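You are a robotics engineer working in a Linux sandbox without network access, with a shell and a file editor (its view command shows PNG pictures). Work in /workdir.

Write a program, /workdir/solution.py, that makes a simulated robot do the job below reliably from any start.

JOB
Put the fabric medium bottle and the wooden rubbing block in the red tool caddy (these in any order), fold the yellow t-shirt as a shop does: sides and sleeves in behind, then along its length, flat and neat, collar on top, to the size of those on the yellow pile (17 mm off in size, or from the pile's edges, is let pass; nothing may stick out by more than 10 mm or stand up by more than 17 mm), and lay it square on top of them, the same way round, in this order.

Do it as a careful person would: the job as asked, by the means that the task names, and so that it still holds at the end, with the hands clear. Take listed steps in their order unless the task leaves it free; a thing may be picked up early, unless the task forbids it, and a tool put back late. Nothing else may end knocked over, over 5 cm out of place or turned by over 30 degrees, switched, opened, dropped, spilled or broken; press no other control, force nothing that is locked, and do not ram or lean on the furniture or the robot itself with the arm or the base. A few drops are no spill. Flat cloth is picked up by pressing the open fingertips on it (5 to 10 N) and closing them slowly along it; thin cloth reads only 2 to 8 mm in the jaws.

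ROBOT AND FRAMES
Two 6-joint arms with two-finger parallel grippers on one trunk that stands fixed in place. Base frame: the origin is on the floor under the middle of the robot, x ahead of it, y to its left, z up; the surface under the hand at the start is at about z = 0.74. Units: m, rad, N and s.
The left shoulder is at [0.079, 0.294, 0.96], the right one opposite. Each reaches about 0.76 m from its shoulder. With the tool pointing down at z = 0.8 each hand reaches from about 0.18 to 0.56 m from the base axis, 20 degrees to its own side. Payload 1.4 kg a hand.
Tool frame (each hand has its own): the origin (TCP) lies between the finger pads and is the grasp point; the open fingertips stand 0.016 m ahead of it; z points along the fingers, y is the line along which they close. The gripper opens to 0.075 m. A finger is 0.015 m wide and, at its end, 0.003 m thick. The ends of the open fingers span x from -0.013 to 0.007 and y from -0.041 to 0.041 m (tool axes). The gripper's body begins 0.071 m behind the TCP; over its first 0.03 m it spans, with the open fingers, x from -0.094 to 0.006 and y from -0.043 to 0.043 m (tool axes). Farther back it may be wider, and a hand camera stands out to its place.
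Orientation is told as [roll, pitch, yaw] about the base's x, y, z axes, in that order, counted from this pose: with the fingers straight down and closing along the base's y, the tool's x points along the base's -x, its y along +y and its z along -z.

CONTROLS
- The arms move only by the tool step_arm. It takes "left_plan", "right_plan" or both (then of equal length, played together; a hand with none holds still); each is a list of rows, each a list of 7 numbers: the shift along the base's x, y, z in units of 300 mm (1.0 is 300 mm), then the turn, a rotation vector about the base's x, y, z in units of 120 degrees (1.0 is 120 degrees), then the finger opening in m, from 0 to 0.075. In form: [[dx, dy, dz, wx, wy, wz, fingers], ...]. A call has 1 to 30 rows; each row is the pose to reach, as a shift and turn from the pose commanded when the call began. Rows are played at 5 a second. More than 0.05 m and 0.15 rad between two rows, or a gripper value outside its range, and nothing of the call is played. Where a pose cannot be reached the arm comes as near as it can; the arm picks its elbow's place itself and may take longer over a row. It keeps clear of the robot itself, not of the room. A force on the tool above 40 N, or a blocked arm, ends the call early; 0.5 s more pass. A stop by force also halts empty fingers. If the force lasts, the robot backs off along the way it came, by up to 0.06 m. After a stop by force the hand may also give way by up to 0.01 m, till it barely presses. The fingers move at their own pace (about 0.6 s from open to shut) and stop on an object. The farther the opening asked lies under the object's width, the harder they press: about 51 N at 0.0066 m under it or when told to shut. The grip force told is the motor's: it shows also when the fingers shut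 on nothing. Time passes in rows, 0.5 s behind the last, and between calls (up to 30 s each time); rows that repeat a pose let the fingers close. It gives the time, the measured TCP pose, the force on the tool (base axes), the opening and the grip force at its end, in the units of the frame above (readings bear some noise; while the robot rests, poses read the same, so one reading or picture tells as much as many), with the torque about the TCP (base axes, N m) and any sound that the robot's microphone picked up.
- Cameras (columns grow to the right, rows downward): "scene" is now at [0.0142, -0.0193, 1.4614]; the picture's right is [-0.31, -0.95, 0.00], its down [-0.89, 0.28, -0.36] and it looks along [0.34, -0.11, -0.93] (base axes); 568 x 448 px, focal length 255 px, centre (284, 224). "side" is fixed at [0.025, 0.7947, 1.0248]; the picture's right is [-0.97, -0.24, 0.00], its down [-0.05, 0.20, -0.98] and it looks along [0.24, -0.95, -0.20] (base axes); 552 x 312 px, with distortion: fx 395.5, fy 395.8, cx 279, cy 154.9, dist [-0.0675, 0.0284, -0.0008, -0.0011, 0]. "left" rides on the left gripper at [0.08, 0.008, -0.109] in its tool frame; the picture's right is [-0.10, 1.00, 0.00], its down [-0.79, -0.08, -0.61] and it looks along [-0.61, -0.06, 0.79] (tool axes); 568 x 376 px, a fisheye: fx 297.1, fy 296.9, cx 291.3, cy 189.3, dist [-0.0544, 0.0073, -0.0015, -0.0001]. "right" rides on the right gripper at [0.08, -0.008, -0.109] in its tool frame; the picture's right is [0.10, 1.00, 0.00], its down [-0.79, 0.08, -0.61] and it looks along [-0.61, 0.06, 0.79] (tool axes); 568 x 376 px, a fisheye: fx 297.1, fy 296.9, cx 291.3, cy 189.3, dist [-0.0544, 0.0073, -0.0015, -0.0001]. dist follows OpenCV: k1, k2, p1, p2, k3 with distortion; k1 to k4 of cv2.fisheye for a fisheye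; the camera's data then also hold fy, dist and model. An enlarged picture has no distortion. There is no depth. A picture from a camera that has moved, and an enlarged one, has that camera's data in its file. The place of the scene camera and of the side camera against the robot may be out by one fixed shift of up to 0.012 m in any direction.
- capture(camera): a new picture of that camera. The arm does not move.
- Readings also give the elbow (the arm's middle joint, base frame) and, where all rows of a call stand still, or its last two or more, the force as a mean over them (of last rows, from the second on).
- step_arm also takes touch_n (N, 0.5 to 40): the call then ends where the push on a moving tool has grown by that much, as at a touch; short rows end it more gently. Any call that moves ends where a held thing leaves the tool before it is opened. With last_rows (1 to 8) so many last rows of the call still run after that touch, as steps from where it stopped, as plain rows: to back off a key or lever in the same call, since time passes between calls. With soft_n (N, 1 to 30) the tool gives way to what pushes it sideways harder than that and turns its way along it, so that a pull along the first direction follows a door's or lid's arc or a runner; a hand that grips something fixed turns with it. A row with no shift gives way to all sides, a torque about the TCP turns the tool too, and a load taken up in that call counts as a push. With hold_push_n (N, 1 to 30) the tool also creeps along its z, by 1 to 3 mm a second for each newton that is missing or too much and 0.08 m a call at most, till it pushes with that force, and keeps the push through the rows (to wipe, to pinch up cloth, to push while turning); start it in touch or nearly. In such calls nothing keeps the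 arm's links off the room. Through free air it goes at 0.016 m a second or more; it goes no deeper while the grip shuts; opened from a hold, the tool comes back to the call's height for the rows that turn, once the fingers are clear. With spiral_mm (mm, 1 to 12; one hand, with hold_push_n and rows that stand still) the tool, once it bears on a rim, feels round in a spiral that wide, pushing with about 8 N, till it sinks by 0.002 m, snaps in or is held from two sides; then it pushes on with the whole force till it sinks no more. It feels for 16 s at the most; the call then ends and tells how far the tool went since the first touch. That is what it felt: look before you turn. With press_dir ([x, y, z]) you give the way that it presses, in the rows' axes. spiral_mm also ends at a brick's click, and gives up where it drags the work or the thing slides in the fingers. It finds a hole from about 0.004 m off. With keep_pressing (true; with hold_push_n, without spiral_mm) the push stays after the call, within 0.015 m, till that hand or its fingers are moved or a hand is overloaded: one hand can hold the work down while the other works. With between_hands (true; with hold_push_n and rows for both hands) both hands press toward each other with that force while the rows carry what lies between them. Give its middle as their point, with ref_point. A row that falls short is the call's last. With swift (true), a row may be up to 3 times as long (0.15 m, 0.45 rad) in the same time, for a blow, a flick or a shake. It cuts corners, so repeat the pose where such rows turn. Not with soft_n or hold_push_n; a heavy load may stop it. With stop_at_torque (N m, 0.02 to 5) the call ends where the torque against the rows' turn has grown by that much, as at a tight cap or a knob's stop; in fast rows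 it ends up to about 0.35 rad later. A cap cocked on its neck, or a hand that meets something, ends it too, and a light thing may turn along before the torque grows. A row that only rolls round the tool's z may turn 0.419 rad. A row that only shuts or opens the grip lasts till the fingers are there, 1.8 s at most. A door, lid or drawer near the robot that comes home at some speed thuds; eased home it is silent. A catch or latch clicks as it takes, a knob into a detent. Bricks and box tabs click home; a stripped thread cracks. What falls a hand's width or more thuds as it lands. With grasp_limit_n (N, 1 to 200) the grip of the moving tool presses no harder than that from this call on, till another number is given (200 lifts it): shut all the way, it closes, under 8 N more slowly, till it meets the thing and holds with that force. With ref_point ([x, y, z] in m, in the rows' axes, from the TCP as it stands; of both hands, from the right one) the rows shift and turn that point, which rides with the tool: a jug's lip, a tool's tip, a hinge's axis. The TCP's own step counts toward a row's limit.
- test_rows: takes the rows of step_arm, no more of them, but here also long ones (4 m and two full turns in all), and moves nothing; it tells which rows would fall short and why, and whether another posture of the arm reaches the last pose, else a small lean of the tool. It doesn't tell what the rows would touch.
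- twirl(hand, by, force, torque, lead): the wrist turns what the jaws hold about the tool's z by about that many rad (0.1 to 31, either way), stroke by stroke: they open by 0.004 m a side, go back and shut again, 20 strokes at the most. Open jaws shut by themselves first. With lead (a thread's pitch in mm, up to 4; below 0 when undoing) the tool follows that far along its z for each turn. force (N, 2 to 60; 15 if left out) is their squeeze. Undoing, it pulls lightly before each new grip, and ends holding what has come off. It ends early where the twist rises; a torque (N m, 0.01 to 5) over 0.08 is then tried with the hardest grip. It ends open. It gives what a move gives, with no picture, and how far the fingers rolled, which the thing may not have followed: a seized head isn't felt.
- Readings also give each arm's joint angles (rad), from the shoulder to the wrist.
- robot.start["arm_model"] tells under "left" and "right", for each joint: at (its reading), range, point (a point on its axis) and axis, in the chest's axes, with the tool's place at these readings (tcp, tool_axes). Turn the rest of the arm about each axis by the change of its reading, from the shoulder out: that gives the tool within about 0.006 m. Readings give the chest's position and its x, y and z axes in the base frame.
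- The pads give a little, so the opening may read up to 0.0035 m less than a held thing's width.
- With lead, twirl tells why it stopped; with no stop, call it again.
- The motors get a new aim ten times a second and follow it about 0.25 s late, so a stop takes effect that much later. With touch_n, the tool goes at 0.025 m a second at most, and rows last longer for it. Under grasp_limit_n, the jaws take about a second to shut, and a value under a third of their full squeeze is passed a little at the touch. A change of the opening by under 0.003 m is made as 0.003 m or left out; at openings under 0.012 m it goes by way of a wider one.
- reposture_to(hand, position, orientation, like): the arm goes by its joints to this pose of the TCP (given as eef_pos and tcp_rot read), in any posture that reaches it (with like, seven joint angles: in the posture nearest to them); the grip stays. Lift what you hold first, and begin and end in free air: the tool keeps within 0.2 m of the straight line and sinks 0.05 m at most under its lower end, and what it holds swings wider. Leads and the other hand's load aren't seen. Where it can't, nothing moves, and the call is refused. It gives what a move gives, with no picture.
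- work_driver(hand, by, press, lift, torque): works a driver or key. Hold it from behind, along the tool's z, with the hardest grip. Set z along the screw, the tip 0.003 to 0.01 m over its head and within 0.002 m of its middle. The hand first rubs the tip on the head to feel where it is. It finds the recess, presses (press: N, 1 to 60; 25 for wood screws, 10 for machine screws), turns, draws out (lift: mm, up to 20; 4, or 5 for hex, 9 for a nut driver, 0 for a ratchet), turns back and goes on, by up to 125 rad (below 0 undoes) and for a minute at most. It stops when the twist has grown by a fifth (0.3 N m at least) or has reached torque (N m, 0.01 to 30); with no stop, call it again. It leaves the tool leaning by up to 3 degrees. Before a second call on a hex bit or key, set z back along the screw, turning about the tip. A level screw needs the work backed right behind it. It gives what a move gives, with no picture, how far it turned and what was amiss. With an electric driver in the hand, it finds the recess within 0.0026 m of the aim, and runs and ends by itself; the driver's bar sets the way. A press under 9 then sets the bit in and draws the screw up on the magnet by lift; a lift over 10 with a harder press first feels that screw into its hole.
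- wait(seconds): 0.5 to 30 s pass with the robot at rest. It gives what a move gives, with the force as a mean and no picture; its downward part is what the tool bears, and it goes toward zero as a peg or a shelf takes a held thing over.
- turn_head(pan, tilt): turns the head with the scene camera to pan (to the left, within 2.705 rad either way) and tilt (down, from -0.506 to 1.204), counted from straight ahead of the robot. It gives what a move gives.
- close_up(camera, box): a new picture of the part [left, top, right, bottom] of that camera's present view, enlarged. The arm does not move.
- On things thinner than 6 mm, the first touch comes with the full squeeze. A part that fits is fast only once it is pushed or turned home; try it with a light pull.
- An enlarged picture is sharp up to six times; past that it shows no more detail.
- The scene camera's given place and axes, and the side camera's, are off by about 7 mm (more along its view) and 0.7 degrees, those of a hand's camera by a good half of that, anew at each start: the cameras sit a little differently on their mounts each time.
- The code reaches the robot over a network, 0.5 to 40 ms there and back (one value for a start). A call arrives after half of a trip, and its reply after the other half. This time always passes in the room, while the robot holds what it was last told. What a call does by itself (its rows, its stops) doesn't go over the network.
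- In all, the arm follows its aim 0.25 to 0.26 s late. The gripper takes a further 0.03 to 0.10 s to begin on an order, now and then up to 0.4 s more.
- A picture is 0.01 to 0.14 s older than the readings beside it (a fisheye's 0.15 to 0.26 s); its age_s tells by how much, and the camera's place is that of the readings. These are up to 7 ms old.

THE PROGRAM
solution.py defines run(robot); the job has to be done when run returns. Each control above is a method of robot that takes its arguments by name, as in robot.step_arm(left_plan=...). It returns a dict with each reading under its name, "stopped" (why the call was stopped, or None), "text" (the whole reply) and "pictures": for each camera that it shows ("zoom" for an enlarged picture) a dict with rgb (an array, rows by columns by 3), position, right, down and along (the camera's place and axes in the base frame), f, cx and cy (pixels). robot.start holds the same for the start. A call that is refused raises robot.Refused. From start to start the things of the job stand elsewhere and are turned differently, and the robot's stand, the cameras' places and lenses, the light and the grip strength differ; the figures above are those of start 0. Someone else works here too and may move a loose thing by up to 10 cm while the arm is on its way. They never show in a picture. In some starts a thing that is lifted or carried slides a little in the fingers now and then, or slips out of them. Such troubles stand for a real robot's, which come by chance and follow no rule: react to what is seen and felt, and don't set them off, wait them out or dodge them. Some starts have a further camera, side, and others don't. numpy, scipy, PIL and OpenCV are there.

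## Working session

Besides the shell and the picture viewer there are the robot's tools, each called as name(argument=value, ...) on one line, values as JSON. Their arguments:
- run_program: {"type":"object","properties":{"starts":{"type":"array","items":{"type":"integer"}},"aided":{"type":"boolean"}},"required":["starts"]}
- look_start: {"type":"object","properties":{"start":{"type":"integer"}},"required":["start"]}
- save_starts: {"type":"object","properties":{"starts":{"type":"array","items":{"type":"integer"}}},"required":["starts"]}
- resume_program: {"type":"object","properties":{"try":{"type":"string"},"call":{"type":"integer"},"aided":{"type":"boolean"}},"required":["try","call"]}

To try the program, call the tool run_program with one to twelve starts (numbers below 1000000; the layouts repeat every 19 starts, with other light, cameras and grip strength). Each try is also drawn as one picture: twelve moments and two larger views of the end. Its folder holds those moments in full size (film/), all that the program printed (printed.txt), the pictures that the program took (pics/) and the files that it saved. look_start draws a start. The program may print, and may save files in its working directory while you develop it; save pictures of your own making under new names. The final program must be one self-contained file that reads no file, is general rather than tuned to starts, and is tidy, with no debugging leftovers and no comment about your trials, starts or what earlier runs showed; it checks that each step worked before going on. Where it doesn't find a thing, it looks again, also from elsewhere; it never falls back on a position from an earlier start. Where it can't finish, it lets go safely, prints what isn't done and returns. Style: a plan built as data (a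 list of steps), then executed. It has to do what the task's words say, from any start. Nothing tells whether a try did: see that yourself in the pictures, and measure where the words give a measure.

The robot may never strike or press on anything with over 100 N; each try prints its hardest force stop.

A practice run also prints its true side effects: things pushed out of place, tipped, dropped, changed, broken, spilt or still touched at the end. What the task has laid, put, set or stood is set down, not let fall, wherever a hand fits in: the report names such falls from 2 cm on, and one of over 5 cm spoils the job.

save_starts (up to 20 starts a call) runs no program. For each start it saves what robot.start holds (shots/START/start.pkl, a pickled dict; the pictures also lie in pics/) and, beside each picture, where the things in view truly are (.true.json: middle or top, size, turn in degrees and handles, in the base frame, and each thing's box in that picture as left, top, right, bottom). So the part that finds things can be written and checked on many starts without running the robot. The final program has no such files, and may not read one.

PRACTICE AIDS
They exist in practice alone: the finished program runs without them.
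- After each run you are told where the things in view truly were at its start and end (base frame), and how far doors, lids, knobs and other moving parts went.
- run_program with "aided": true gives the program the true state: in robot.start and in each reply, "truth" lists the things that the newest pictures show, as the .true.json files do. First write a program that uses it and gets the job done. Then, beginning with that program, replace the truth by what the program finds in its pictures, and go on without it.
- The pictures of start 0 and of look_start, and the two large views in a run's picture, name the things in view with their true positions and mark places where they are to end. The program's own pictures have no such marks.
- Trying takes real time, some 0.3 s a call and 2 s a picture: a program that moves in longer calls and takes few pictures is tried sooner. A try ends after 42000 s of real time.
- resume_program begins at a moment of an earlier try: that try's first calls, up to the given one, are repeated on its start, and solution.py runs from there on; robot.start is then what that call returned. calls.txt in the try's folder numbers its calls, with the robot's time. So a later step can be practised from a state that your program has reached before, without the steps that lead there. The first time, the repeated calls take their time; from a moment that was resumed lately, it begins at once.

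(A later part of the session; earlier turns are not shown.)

View /workdir/dev/t.png

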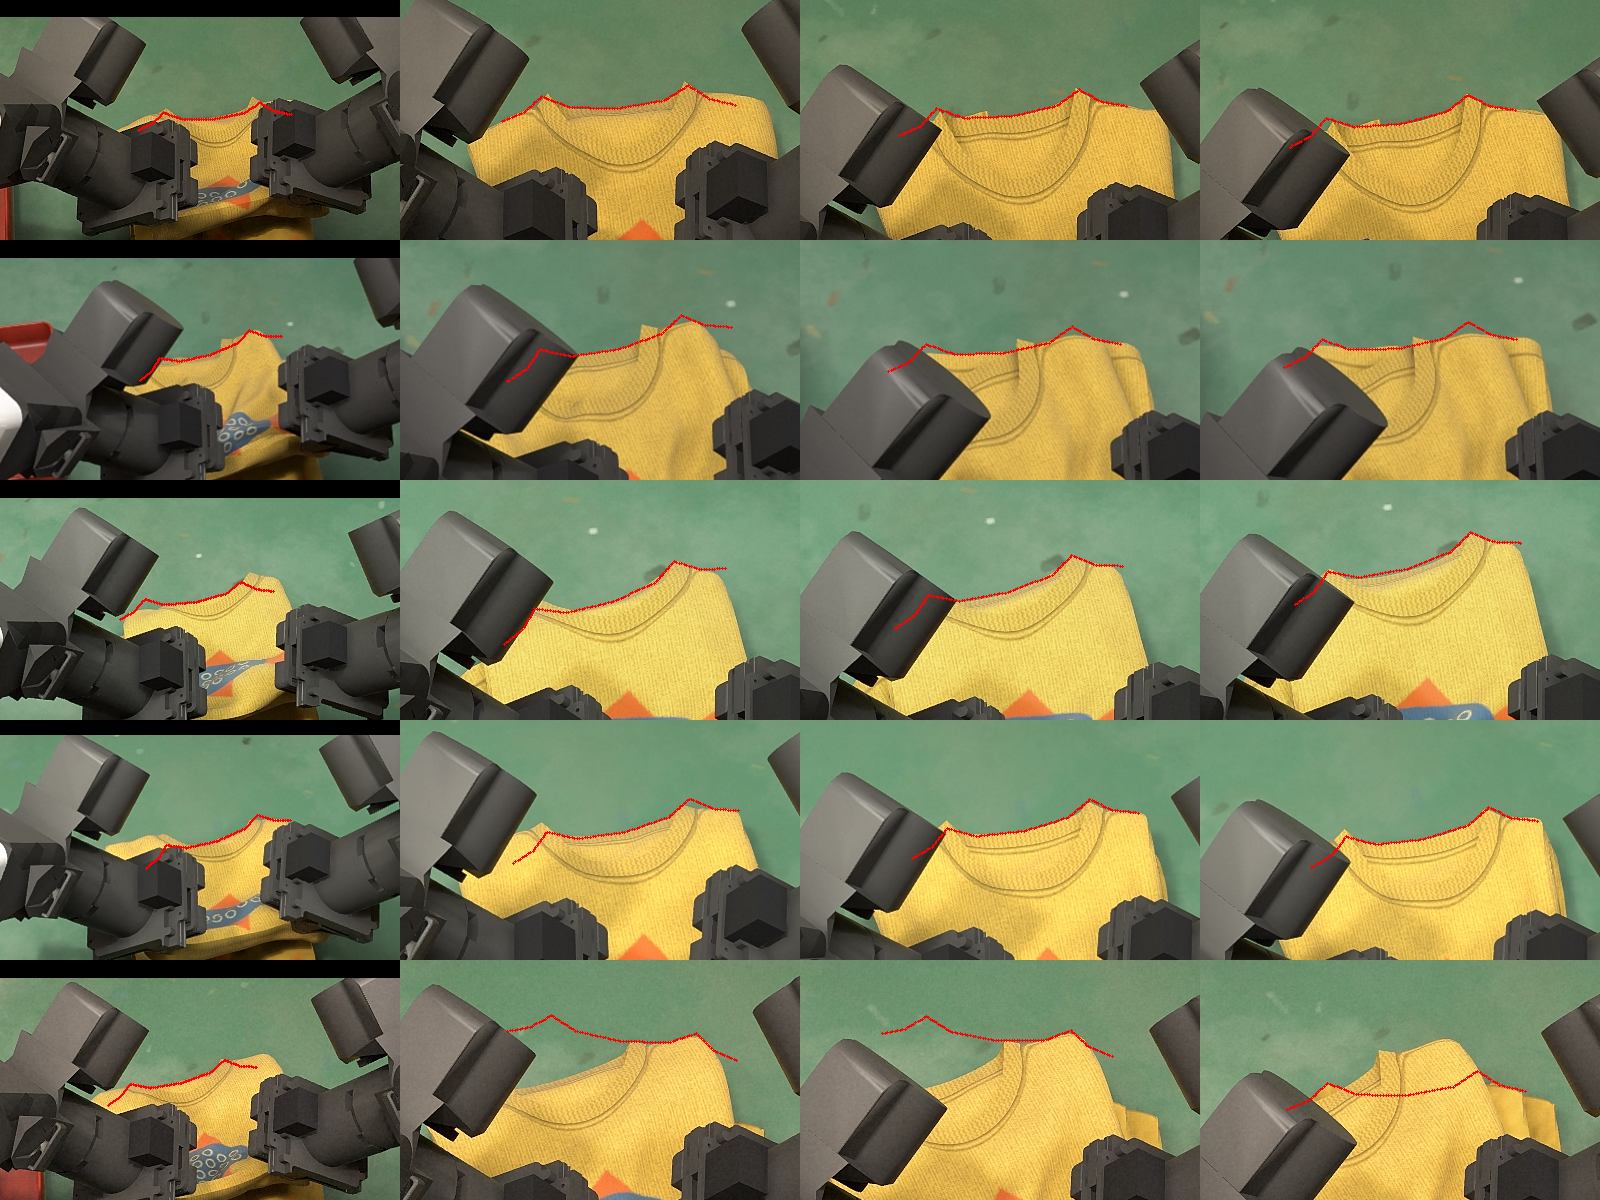

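```bash
cd /workdir; wc -l src/*.py; cat src/a_head.py src/b_view.py
```

```text
  100 src/a_head.py
  200 src/b_view.py
   90 src/c_find.py
  275 src/d_arms.py
  292 src/e_job.py
  487 src/f_fold.py
   27 src/g_run.py
 1471 total
"""Put the bottle and the block in the caddy, fold the t-shirt and lay it on the pile.

The shirt lies face up, so each fold is made by pinching its line at both ends, lifting it until
the part to be hidden hangs free, and laying the line down over that part. The last fold needs
both hands over the pile, so the pile is drawn in for it and slid back to its place afterwards.

Points are in the base frame, in metres; angles are in degrees.
"""
import copy
import itertools
from dataclasses import dataclass, replace

import cv2
import numpy as np
from scipy import ndimage
from scipy.spatial import cKDTree
from scipy.spatial.transform import Rotation

HANDS = ("left", "right")
SIDES = {"left": 1, "right": -1}
UP = np.array([0.0, 0.0, 1.0])
LEVEL = np.diag([1.0, 1.0, 0.0])
CORNERS = np.array([(0.5, 0.5), (0.5, -0.5), (-0.5, -0.5), (-0.5, 0.5)])

TABLE_Z = 0.74
CLOTH_Z = 0.743
PILE_Z = 0.78
TABLE_AREA = (0.15, 0.90, -0.85, 0.45)


class Trouble(Exception):
    """A step did not work and cannot be put right."""


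# ---------------------------------------------------------------- geometry

def unit(angle):
    return np.array([np.cos(np.radians(angle)), np.sin(np.radians(angle))])


def heading(vector):
    return float(np.degrees(np.arctan2(vector[1], vector[0])))


def raised(points, z):
    """Plane points at height z."""
    points = np.asarray(points, float)[..., :2]
    return np.concatenate([points, np.full(points.shape[:-1] + (1,), z)], -1)


def box_round(points, margin):
    """(least x, greatest x, least y, greatest y) round some points."""
    points = np.atleast_2d(points)[:, :2]
    low, high = points.min(0) - margin, points.max(0) + margin
    return low[0], high[0], low[1], high[1]


def normed(vectors):
    return vectors / (np.linalg.norm(vectors, axis=-1, keepdims=True) + 1e-12)


def trace(corners, z, step=0.002):
    """An outline along some corners, with the cloth on its left: rows of x, y, z and the way into the cloth."""
    corners = np.asarray(corners)
    points = np.vstack([np.linspace(a, b, 1 + int(np.linalg.norm(b - a) / step), endpoint=False)
                        for a, b in zip(corners, corners[1:])])
    return np.hstack([raised(points, z), normed(np.gradient(points, axis=0))[:, ::-1] * [-1, 1]])


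@dataclass(frozen=True)
class Frame:
    """A place on the table with a direction: u runs along it, v to the left of it."""
    origin: np.ndarray
    angle: float

    @property
    def axes(self):
        return np.array([unit(self.angle), unit(self.angle + 90)])

    def at(self, uv):
        return self.origin + np.asarray(uv, float) @ self.axes

    def local(self, points):
        return (np.asarray(points, float)[..., :2] - self.origin) @ self.axes.T

    def shifted(self, uv):
        return Frame(self.at(uv), self.angle)

    def place(self, outline):
        """An outline given in this frame, in the base frame."""
        return np.column_stack([self.at(outline[:, :2]), outline[:, 2], outline[:, 3:] @ self.axes])


def rectangle(points):
    """The least rectangle round some points: its frame (u along the longer side), length and width."""
    centre, size, angle = cv2.minAreaRect((points * 1000).astype(np.float32))
    if size[0] < size[1]:
        size, angle = size[::-1], angle + 90
    return Frame(np.array(centre) / 1000, (angle + 90) % 180 - 90), size[0] / 1000, size[1] / 1000


# ---------------------------------------------------------------- pictures

# Each colour is a test on log(red / green) and log(green / blue), balanced on the green table top.
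TABLE_COLOUR = (-0.28, 0.28)
COLOURS = {
    "table": lambda red, yellow: (red < -0.11) & (yellow > 0.08) & (yellow < 0.55),
    "cool": lambda red, yellow: (red < -0.08) & (yellow < 0.55),
    "cloth": lambda red, yellow: (red > -0.1) & (yellow > 0.54) & (yellow - red > 0.42),
    "orange": lambda red, yellow: (red > 0.3) & (yellow > 0.45),
    "print": lambda red, yellow: (red < 0.12) & (yellow < 0.28),
    "caddy": lambda red, yellow: (red > 0.55) & (yellow > -0.05) & (yellow < 0.55),
    "cap": lambda red, yellow: (red > 0.22) & (yellow < -0.04),
    "wood": lambda red, yellow: (red > 0.04) & (red < 0.55) & (yellow > 0.24) & (yellow < 0.66) & (abs(yellow - red - 0.26) < 0.26),
}


def down_to(rise, rays):
    """How far some rays have gone in the plane when they have risen by so much."""
    return rays[..., :2] * rise / np.minimum(rays[..., 2:], -1e-3)


class View:
    """A picture with its camera."""

    def __init__(self, picture):
        self.position = np.array(picture["position"], float)
        self.axes = np.array([picture[name] for name in ("right", "down", "along")], float)
        self.focal = np.array([picture["f"], picture.get("fy", picture["f"])], float)
        self.centre = np.array([picture["cx"], picture["cy"]], float)
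        self.fisheye = picture["dist"] if picture.get("model") == "fisheye" else None
        logs = np.log(cv2.GaussianBlur(np.asarray(picture["rgb"], np.float32), (0, 0), 0.9) + 4)
        self.light = logs.mean(2)
        self.redness = logs[..., 0] - logs[..., 1]
        self.yellowness = logs[..., 1] - logs[..., 2]
        table = self.colour("table")
        if table.mean() > 0.02:
            self.redness += TABLE_COLOUR[0] - np.median(self.redness[table])
            self.yellowness += TABLE_COLOUR[1] - np.median(self.yellowness[table])
        overexposed = logs[..., 0] > np.log(252)
        self.redness[overexposed] = np.maximum(self.redness[overexposed], 0.1)

    def moved(self, motion, about):
        """The same picture, its camera shifted by motion[:3] and turned about a point by motion[3:]."""
        turn = Rotation.from_rotvec(motion[3:]).as_matrix()
        view = copy.copy(self)
        view.position = about + turn @ (self.position - about) + motion[:3]
        view.axes = self.axes @ turn.T
        return view

    def _lens(self, angle):
        return angle * (1 + sum(k * angle ** (2 * i + 2) for i, k in enumerate(self.fisheye)))

    def project(self, points):
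        seen = (np.asarray(points, float) - self.position) @ self.axes.T
        if self.fisheye is None:
            return self.centre + self.focal * seen[..., :2] / np.maximum(seen[..., 2:], 1e-4)
        radius = np.linalg.norm(seen[..., :2], axis=-1, keepdims=True) + 1e-12
        angle = np.minimum(np.arctan2(radius, seen[..., 2:]), 1.6)
        return self.centre + self.focal * seen[..., :2] / radius * self._lens(angle)

    def rays(self, pixels):
        """The directions in which some pixels look."""
        rays = (pixels - self.centre) / self.focal
        if self.fisheye is None:
            return raised(rays, 1.0) @ self.axes
        radius = np.linalg.norm(rays, axis=-1, keepdims=True) + 1e-12
        angles = np.linspace(0, 1.6, 400)
        angle = np.interp(radius, self._lens(angles), angles)
        return np.concatenate([rays / radius * np.sin(angle), np.cos(angle)], -1) @ self.axes

    def ground(self, pixels, z):
        """Where the rays of some pixels meet the level z."""
        return self.position[:2] + down_to(z - self.position[2], self.rays(pixels))

    def sample(self, image, points):
        """What an image of this view holds at some points in space."""
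        columns, rows = self.project(points).astype(int).T
        return image.take(np.ravel_multi_index((rows, columns), image.shape, mode="clip"))

    def colour(self, name):
        """The pixels of one of the COLOURS."""
        return COLOURS[name](self.redness, self.yellowness) & (self.light > np.log(24))

    def patches(self, mask, box, heights, least_area, cell=0.001):
        """Connected sets of plane points that show on the mask at all the heights, the largest first."""
        grid = np.stack(np.meshgrid(np.arange(box[0], box[1], cell), np.arange(box[2], box[3], cell),
                                    indexing="ij"), -1)
        mask = mask.astype(np.float32)
        hit = np.ones(grid.shape[:2], bool)
        for z in heights:
            pixels = (self.project(raised(grid, z)) - 0.5).astype(np.float32)
            hit &= cv2.remap(mask, pixels[..., 0], pixels[..., 1], cv2.INTER_LINEAR) > 0.5
        hit = ndimage.binary_opening(ndimage.binary_fill_holes(hit), iterations=2)
        labels, _ = ndimage.label(hit)
        areas = np.bincount(labels.ravel())[1:] * cell ** 2
        return [grid[labels == k + 1] for k in np.argsort(-areas) if areas[k] >= least_area]

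    def cloth_edges(self):
        """Where the yellow cloth meets the green table or the blue print: rows of a pixel and the way into the cloth."""
        yellow = ndimage.binary_erosion(self.colour("cloth") & (self.light > np.log(45)), iterations=2)
        if not yellow.any():
            return np.zeros((0, 4))
        warmth = self.redness + self.yellowness
        level = warmth - np.median(warmth[yellow]) + 0.5
        cool = ndimage.binary_erosion(self.colour("cool"))
        near = ndimage.maximum_filter(yellow, 13) & ndimage.maximum_filter(cool, 33)
        inward = normed(np.stack(np.gradient(cv2.GaussianBlur(level, (0, 0), 1.5))[::-1], -1))
        here, found = level[:-1, :-1], []
        for step, there in (((1, 0), level[:-1, 1:]), ((0, 1), level[1:, :-1])):
            rows, columns = np.nonzero((here * there < 0) & near[:-1, :-1])
            part = here[rows, columns] / (here[rows, columns] - there[rows, columns])
            found.append(np.hstack([np.stack([columns, rows], -1) + 0.5 + np.outer(part, step), inward[rows, columns]]))
        return np.concatenate(found)

    def outline(self, edges, z):
        """Edges of the picture as an outline at height z."""
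        points = self.ground(edges[:, :2], z)
        along = self.ground(edges[:, :2] + edges[:, :1:-1] * [-1, 1], z) - points
        return np.hstack([raised(points, z), normed(along)[:, ::-1] * [-1, 1]])

    def fingertip(self, guess, reach=36):
        """The pixel at the top of the dark finger that stands up near a guess."""
        left, top = (guess - reach).astype(int)
        light = np.exp(self.light[top:top + 3 * reach, left:left + 2 * reach])
        dark = np.percentile(light, 6)
        labels, _ = ndimage.label(light < dark + 0.45 * (np.percentile(light[:reach // 2], 25) - dark))
        rows, columns = np.nonzero(labels == np.bincount(labels[-1], minlength=2)[1:].argmax() + 1)
        return np.array([left + columns[rows < rows.min() + 3].mean(), top + rows.min()]) + 0.5 if len(rows) else guess


def camera_shift(view, fingertips):
    """How far a hand's camera sits from its given place, to judge by its two fingertips; None if they are unclear."""
    expected = view.project(fingertips)
    misses = (np.array([view.fingertip(pixel) for pixel in expected]) - expected).ravel()
    slopes = np.stack([(view.project(fingertips - nudge) - expected).ravel() / 0.001 for nudge in np.eye(3) * 0.001], 1)
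    shift = np.linalg.solve(slopes.T @ slopes + np.eye(3) / 0.005 ** 2, slopes.T @ misses)
    return shift if np.abs(misses - slopes @ shift).max() < 2 and np.linalg.norm(shift) < 0.025 else None


@dataclass(frozen=True)
class Fit:
    """A motion of a camera that lays an outline on the edges that it shows; `knowledge` is the inverse of its covariance."""
    motion: np.ndarray
    knowledge: np.ndarray
    matched: int
    cost: float


def rough_motions(view, edges, outline, about, doubt):
    """Of many likely motions of a camera, the few that bring most edge pixels near an outline."""
    spread = np.sqrt(np.diag(doubt))
    if spread.max() < 0.019:
        return []
    motions = np.random.default_rng(0).uniform(-3, 3, (1500, 6)) * np.where(spread > 0.019, spread, 0)
    turns = Rotation.from_rotvec(motions[:, 3:]).as_matrix()
    places = (about + turns @ (view.position - about) + motions[:, :3])[:, None]
    rises, edges = outline[:, 2].mean() - places[..., 2:], edges[::1 + len(edges) // 150]
    runs = down_to(rises, view.rays(edges[:, :2]) @ turns.transpose(0, 2, 1))
    inward = np.broadcast_to(view.outline(edges, CLOTH_Z)[:, 3:], runs.shape)
    gaps, _ = cKDTree(outline[:, [0, 1, 3, 4]] * [1, 1, 0.01, 0.01]).query(
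        np.dstack([places[..., :2] + runs, 0.01 * inward]), distance_upper_bound=0.06)
    angles = gaps / np.hypot(np.linalg.norm(runs, axis=2), rises[..., 0])
    costs = np.minimum(angles / 0.05, 1).mean(1) + 0.004 * np.square(motions / spread).sum(1)
    return motions[costs.argsort()[:4]]


def refined(motion, view, edges, outline, about, doubt, noise):
    """The best fit near a given motion."""
    prior, onward = np.linalg.inv(doubt), raised(outline[:, :2:-1] * [0.001, -0.001], 0.0)
    for slack in (14, 10, 7, 7, 5, 5, 3.5, 3.5, 2.5, 2.5):
        now = view.moved(motion, about)
        pixels = now.project(outline[:, :3])
        normals = normed(now.project(outline[:, :3] + onward) - pixels)[:, ::-1] * [1, -1]
        gaps, nearest = cKDTree(np.hstack([pixels, 10 * normals])).query(edges * [1, 1, 10, 10])
        points, pixels, normals = outline[nearest, :3], pixels[nearest], normals[nearest]
        misses = ((edges[:, :2] - pixels) * normals).sum(1)
        gaps = np.maximum(abs(misses), gaps - 4)
        slopes = np.stack([((view.moved(motion + nudge, about).project(points) - pixels) * normals).sum(1) / 1e-4
                           for nudge in np.eye(6) * 1e-4], 1)
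        weights = (noise * np.hypot(1, 0.0027 * slopes[:, 2]) * (1 + (gaps / slack) ** 2)) ** -2
        knowledge = slopes.T @ (slopes * weights[:, None])
        motion = motion + np.linalg.solve(knowledge + prior, slopes.T @ (weights * misses) - prior @ motion)
    return Fit(motion, knowledge, 2 * int((gaps < 2.5).sum()), np.minimum(gaps / 5, 1).sum() + 2 * motion @ prior @ motion)


def register(view, outline, about, doubt, noise=3.0):
    """The best fit of an outline. doubt is the covariance of the camera's motion, noise that of an edge, in pixels."""
    edges = view.cloth_edges()[::2]
    if len(edges) < 20:
        return Fit(np.zeros(6), np.zeros((6, 6)), 0, np.inf)
    return min((refined(start, view, edges, outline, about, doubt, noise)
                for start in (np.zeros(6), *rough_motions(view, edges, outline, about, doubt))), key=lambda fit: fit.cost)


def chart(view, box, z):
    """The cloth edges that a view shows inside a box, as an outline at height z."""
    outline = view.outline(view.cloth_edges(), z)
    outline = outline[(outline[:, :2] > box[::2]).all(1) & (outline[:, :2] < box[1::2]).all(1)]
    return outline[np.unique(np.round(outline[:, :2] / 0.0015), axis=0, return_index=True)[1]]
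```

```bash
cd /workdir; cat src/c_find.py
```

```text
# ---------------------------------------------------------------- finding things

# The left half of the flat shirt: u from the hem to the collar, v from the middle line.
HALF_SHIRT = np.array([(0, 0), (0, 0.1665), (0.2605, 0.1665), (0.2463, 0.2037), (0.336, 0.26), (0.345, 0.255),
                       (0.398, 0.1645), (0.4263, 0.0943), (0.4364, 0.0683), (0.4496, 0.0544),
                       (0.438, 0.035), (0.434, 0)])
SHIRT_OUTLINE = trace(np.vstack([HALF_SHIRT * [1, -1], HALF_SHIRT[-2::-1]]), CLOTH_Z)
SHIRT_LENGTH, SHIRT_MIDDLE, PRINT_ON_SHIRT = 0.45, np.array([0.227, 0.0]), np.array([0.276, 0.017])
PRINT_FROM_COLLAR = PRINT_ON_SHIRT - (SHIRT_LENGTH, 0)

# A shirt of the pile, from its middle: its four sides and the oval of its print.
FOLDED_LENGTH, FOLDED_WIDTH = 0.227, 0.184
PRINT_ON_PILE, PRINT_RADII = np.array([-0.057, 0.017]), np.array([0.0355, 0.057])
CIRCLE = unit(np.arange(0, 360, 2)).T
PILE_FLANKS = {1: [(0.085, 0.089), (-0.1, 0.08)], -1: [(-0.09, -0.087), (-0.07, -0.09), (-0.01, -0.094), (0.087, -0.091)]}
PILE_COLLAR = [(0.087, -0.091), (0.0914, -0.085), (0.099, -0.058), (0.109, -0.044), (0.102, -0.025),
               (0.0974, 0.002), (0.102, 0.035), (0.1095, 0.053), (0.103, 0.06)]
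PILE_FOLD = [(-0.103, 0.08), (-0.109, 0.04), (-0.112, 0), (-0.109, -0.05), (-0.1, -0.082)]
PILE_TOP = np.vstack([trace(PILE_COLLAR, PILE_Z - 0.009), trace(PRINT_ON_PILE + CIRCLE[::-1] * PRINT_RADII, PILE_Z - 0.002, 1)])
# The pile's outline for the scene camera, and for a camera low on its left (1) or right (-1).
PILE_OUTLINE = np.vstack([PILE_TOP, trace(PILE_FLANKS[-1], PILE_Z - 0.009)])
PILE_FROM = {side: np.vstack([PILE_TOP, trace(PILE_FOLD, PILE_Z - 0.007), trace(PILE_FLANKS[-side], PILE_Z - 0.003),
                              trace(PILE_FLANKS[side], TABLE_Z + 0.006)]) for side in (1, -1)}

CADDY_SIZE, CADDY_HEIGHT = np.array([0.19, 0.13]), 0.04


def cloth_patches(view, box, heights, least_area, cell=0.001):
    cloth = view.colour("cloth") | view.colour("orange")
    if not cloth.any():
        return []
    lit = view.light > np.percentile(view.light[cloth], 75) - 1.0
    return view.patches(ndimage.binary_closing(cloth & lit, iterations=2), box, heights, least_area, cell)


def guess_shirt(view):
    """A rough frame for the flat shirt: the origin in the middle of the hem, u toward the collar."""
    patches = cloth_patches(view, TABLE_AREA, [CLOTH_Z], 0.12, cell=0.003)
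    if not patches:
        return None
    edges = cKDTree(chart(view, box_round(patches[0], 0.02), CLOTH_Z)[:, :2])
    frames = [Frame(patches[0].mean(0), angle).shifted(-SHIRT_MIDDLE) for angle in range(-180, 180, 4)]
    return min(frames, key=lambda frame: np.minimum(edges.query(frame.at(SHIRT_OUTLINE[::4, :2]))[0], 0.03).mean())


def fit_outline(view, guess, outline, tilt=1e-4, least=200):
    """The frame in which an outline lies on the cloth, and the error in the camera's height and tilt that it shows."""
    fit = register(view, guess.place(outline), view.position, np.diag([0.03, 0.03, tilt, tilt, tilt, 0.1]) ** 2)
    if fit.matched < least:
        return None
    turn, foot = -np.degrees(fit.motion[5]), view.position[:2]
    frame = Frame(Frame(foot, turn).at(guess.origin - foot - fit.motion[:2]), guess.angle + turn)
    return frame, fit.motion * [0, 0, 1, 1, 1, 0]


def find_prints(view, box, z):
    """The frames of the blue ovals on the shirts' chests: u toward the collar, the long axis along v."""
    on_cloth = ndimage.binary_fill_holes(view.colour("cloth") | view.colour("orange"))
    for oval in view.patches(ndimage.binary_closing(view.colour("print") & on_cloth, iterations=2), box, [z], 0.004):
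        spreads, axes = np.linalg.eigh(np.cov(oval.T))
        if 2 * np.sqrt(spreads[1]) < 1.3 * PRINT_RADII[1]:
            yield Frame(oval.mean(0), (heading(axes[:, 0]) + 90) % 180 - 90)


def find_caddy(view, box):
    for patch in view.patches(ndimage.binary_closing(view.colour("caddy"), iterations=3), box,
                              [TABLE_Z + 0.008, TABLE_Z + CADDY_HEIGHT - 0.002], 0.008, cell=0.002):
        frame, *size = rectangle(patch)
        if np.abs(size - CADDY_SIZE).max() < 0.028:
            return frame
    return None


def find_bottle(view, box):
    """The frame of the standing bottle, found by its cap, the brightest pink patch."""
    caps = [patch for patch in view.patches(view.colour("cap"), box, [TABLE_Z + 0.094, TABLE_Z + 0.1], 0.00015)
            if rectangle(patch)[1] < 0.04]
    caps.sort(key=lambda patch: view.sample(view.light, raised(patch, TABLE_Z + 0.1)).mean())
    return Frame(caps[-1].mean(0), 0.0) if caps else None


def find_block(view, box):
    """The frame of the block, u along its length."""
    wood = ndimage.binary_closing(view.colour("wood") & ~view.colour("cloth"), iterations=2)
    for patch in view.patches(wood, box, [TABLE_Z + 0.024, TABLE_Z + 0.034], 0.0015):
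        frame, length, width = rectangle(patch)
        if 0.05 < length < 0.09 and 0.028 < width < 0.058:
            return frame
    return None
```

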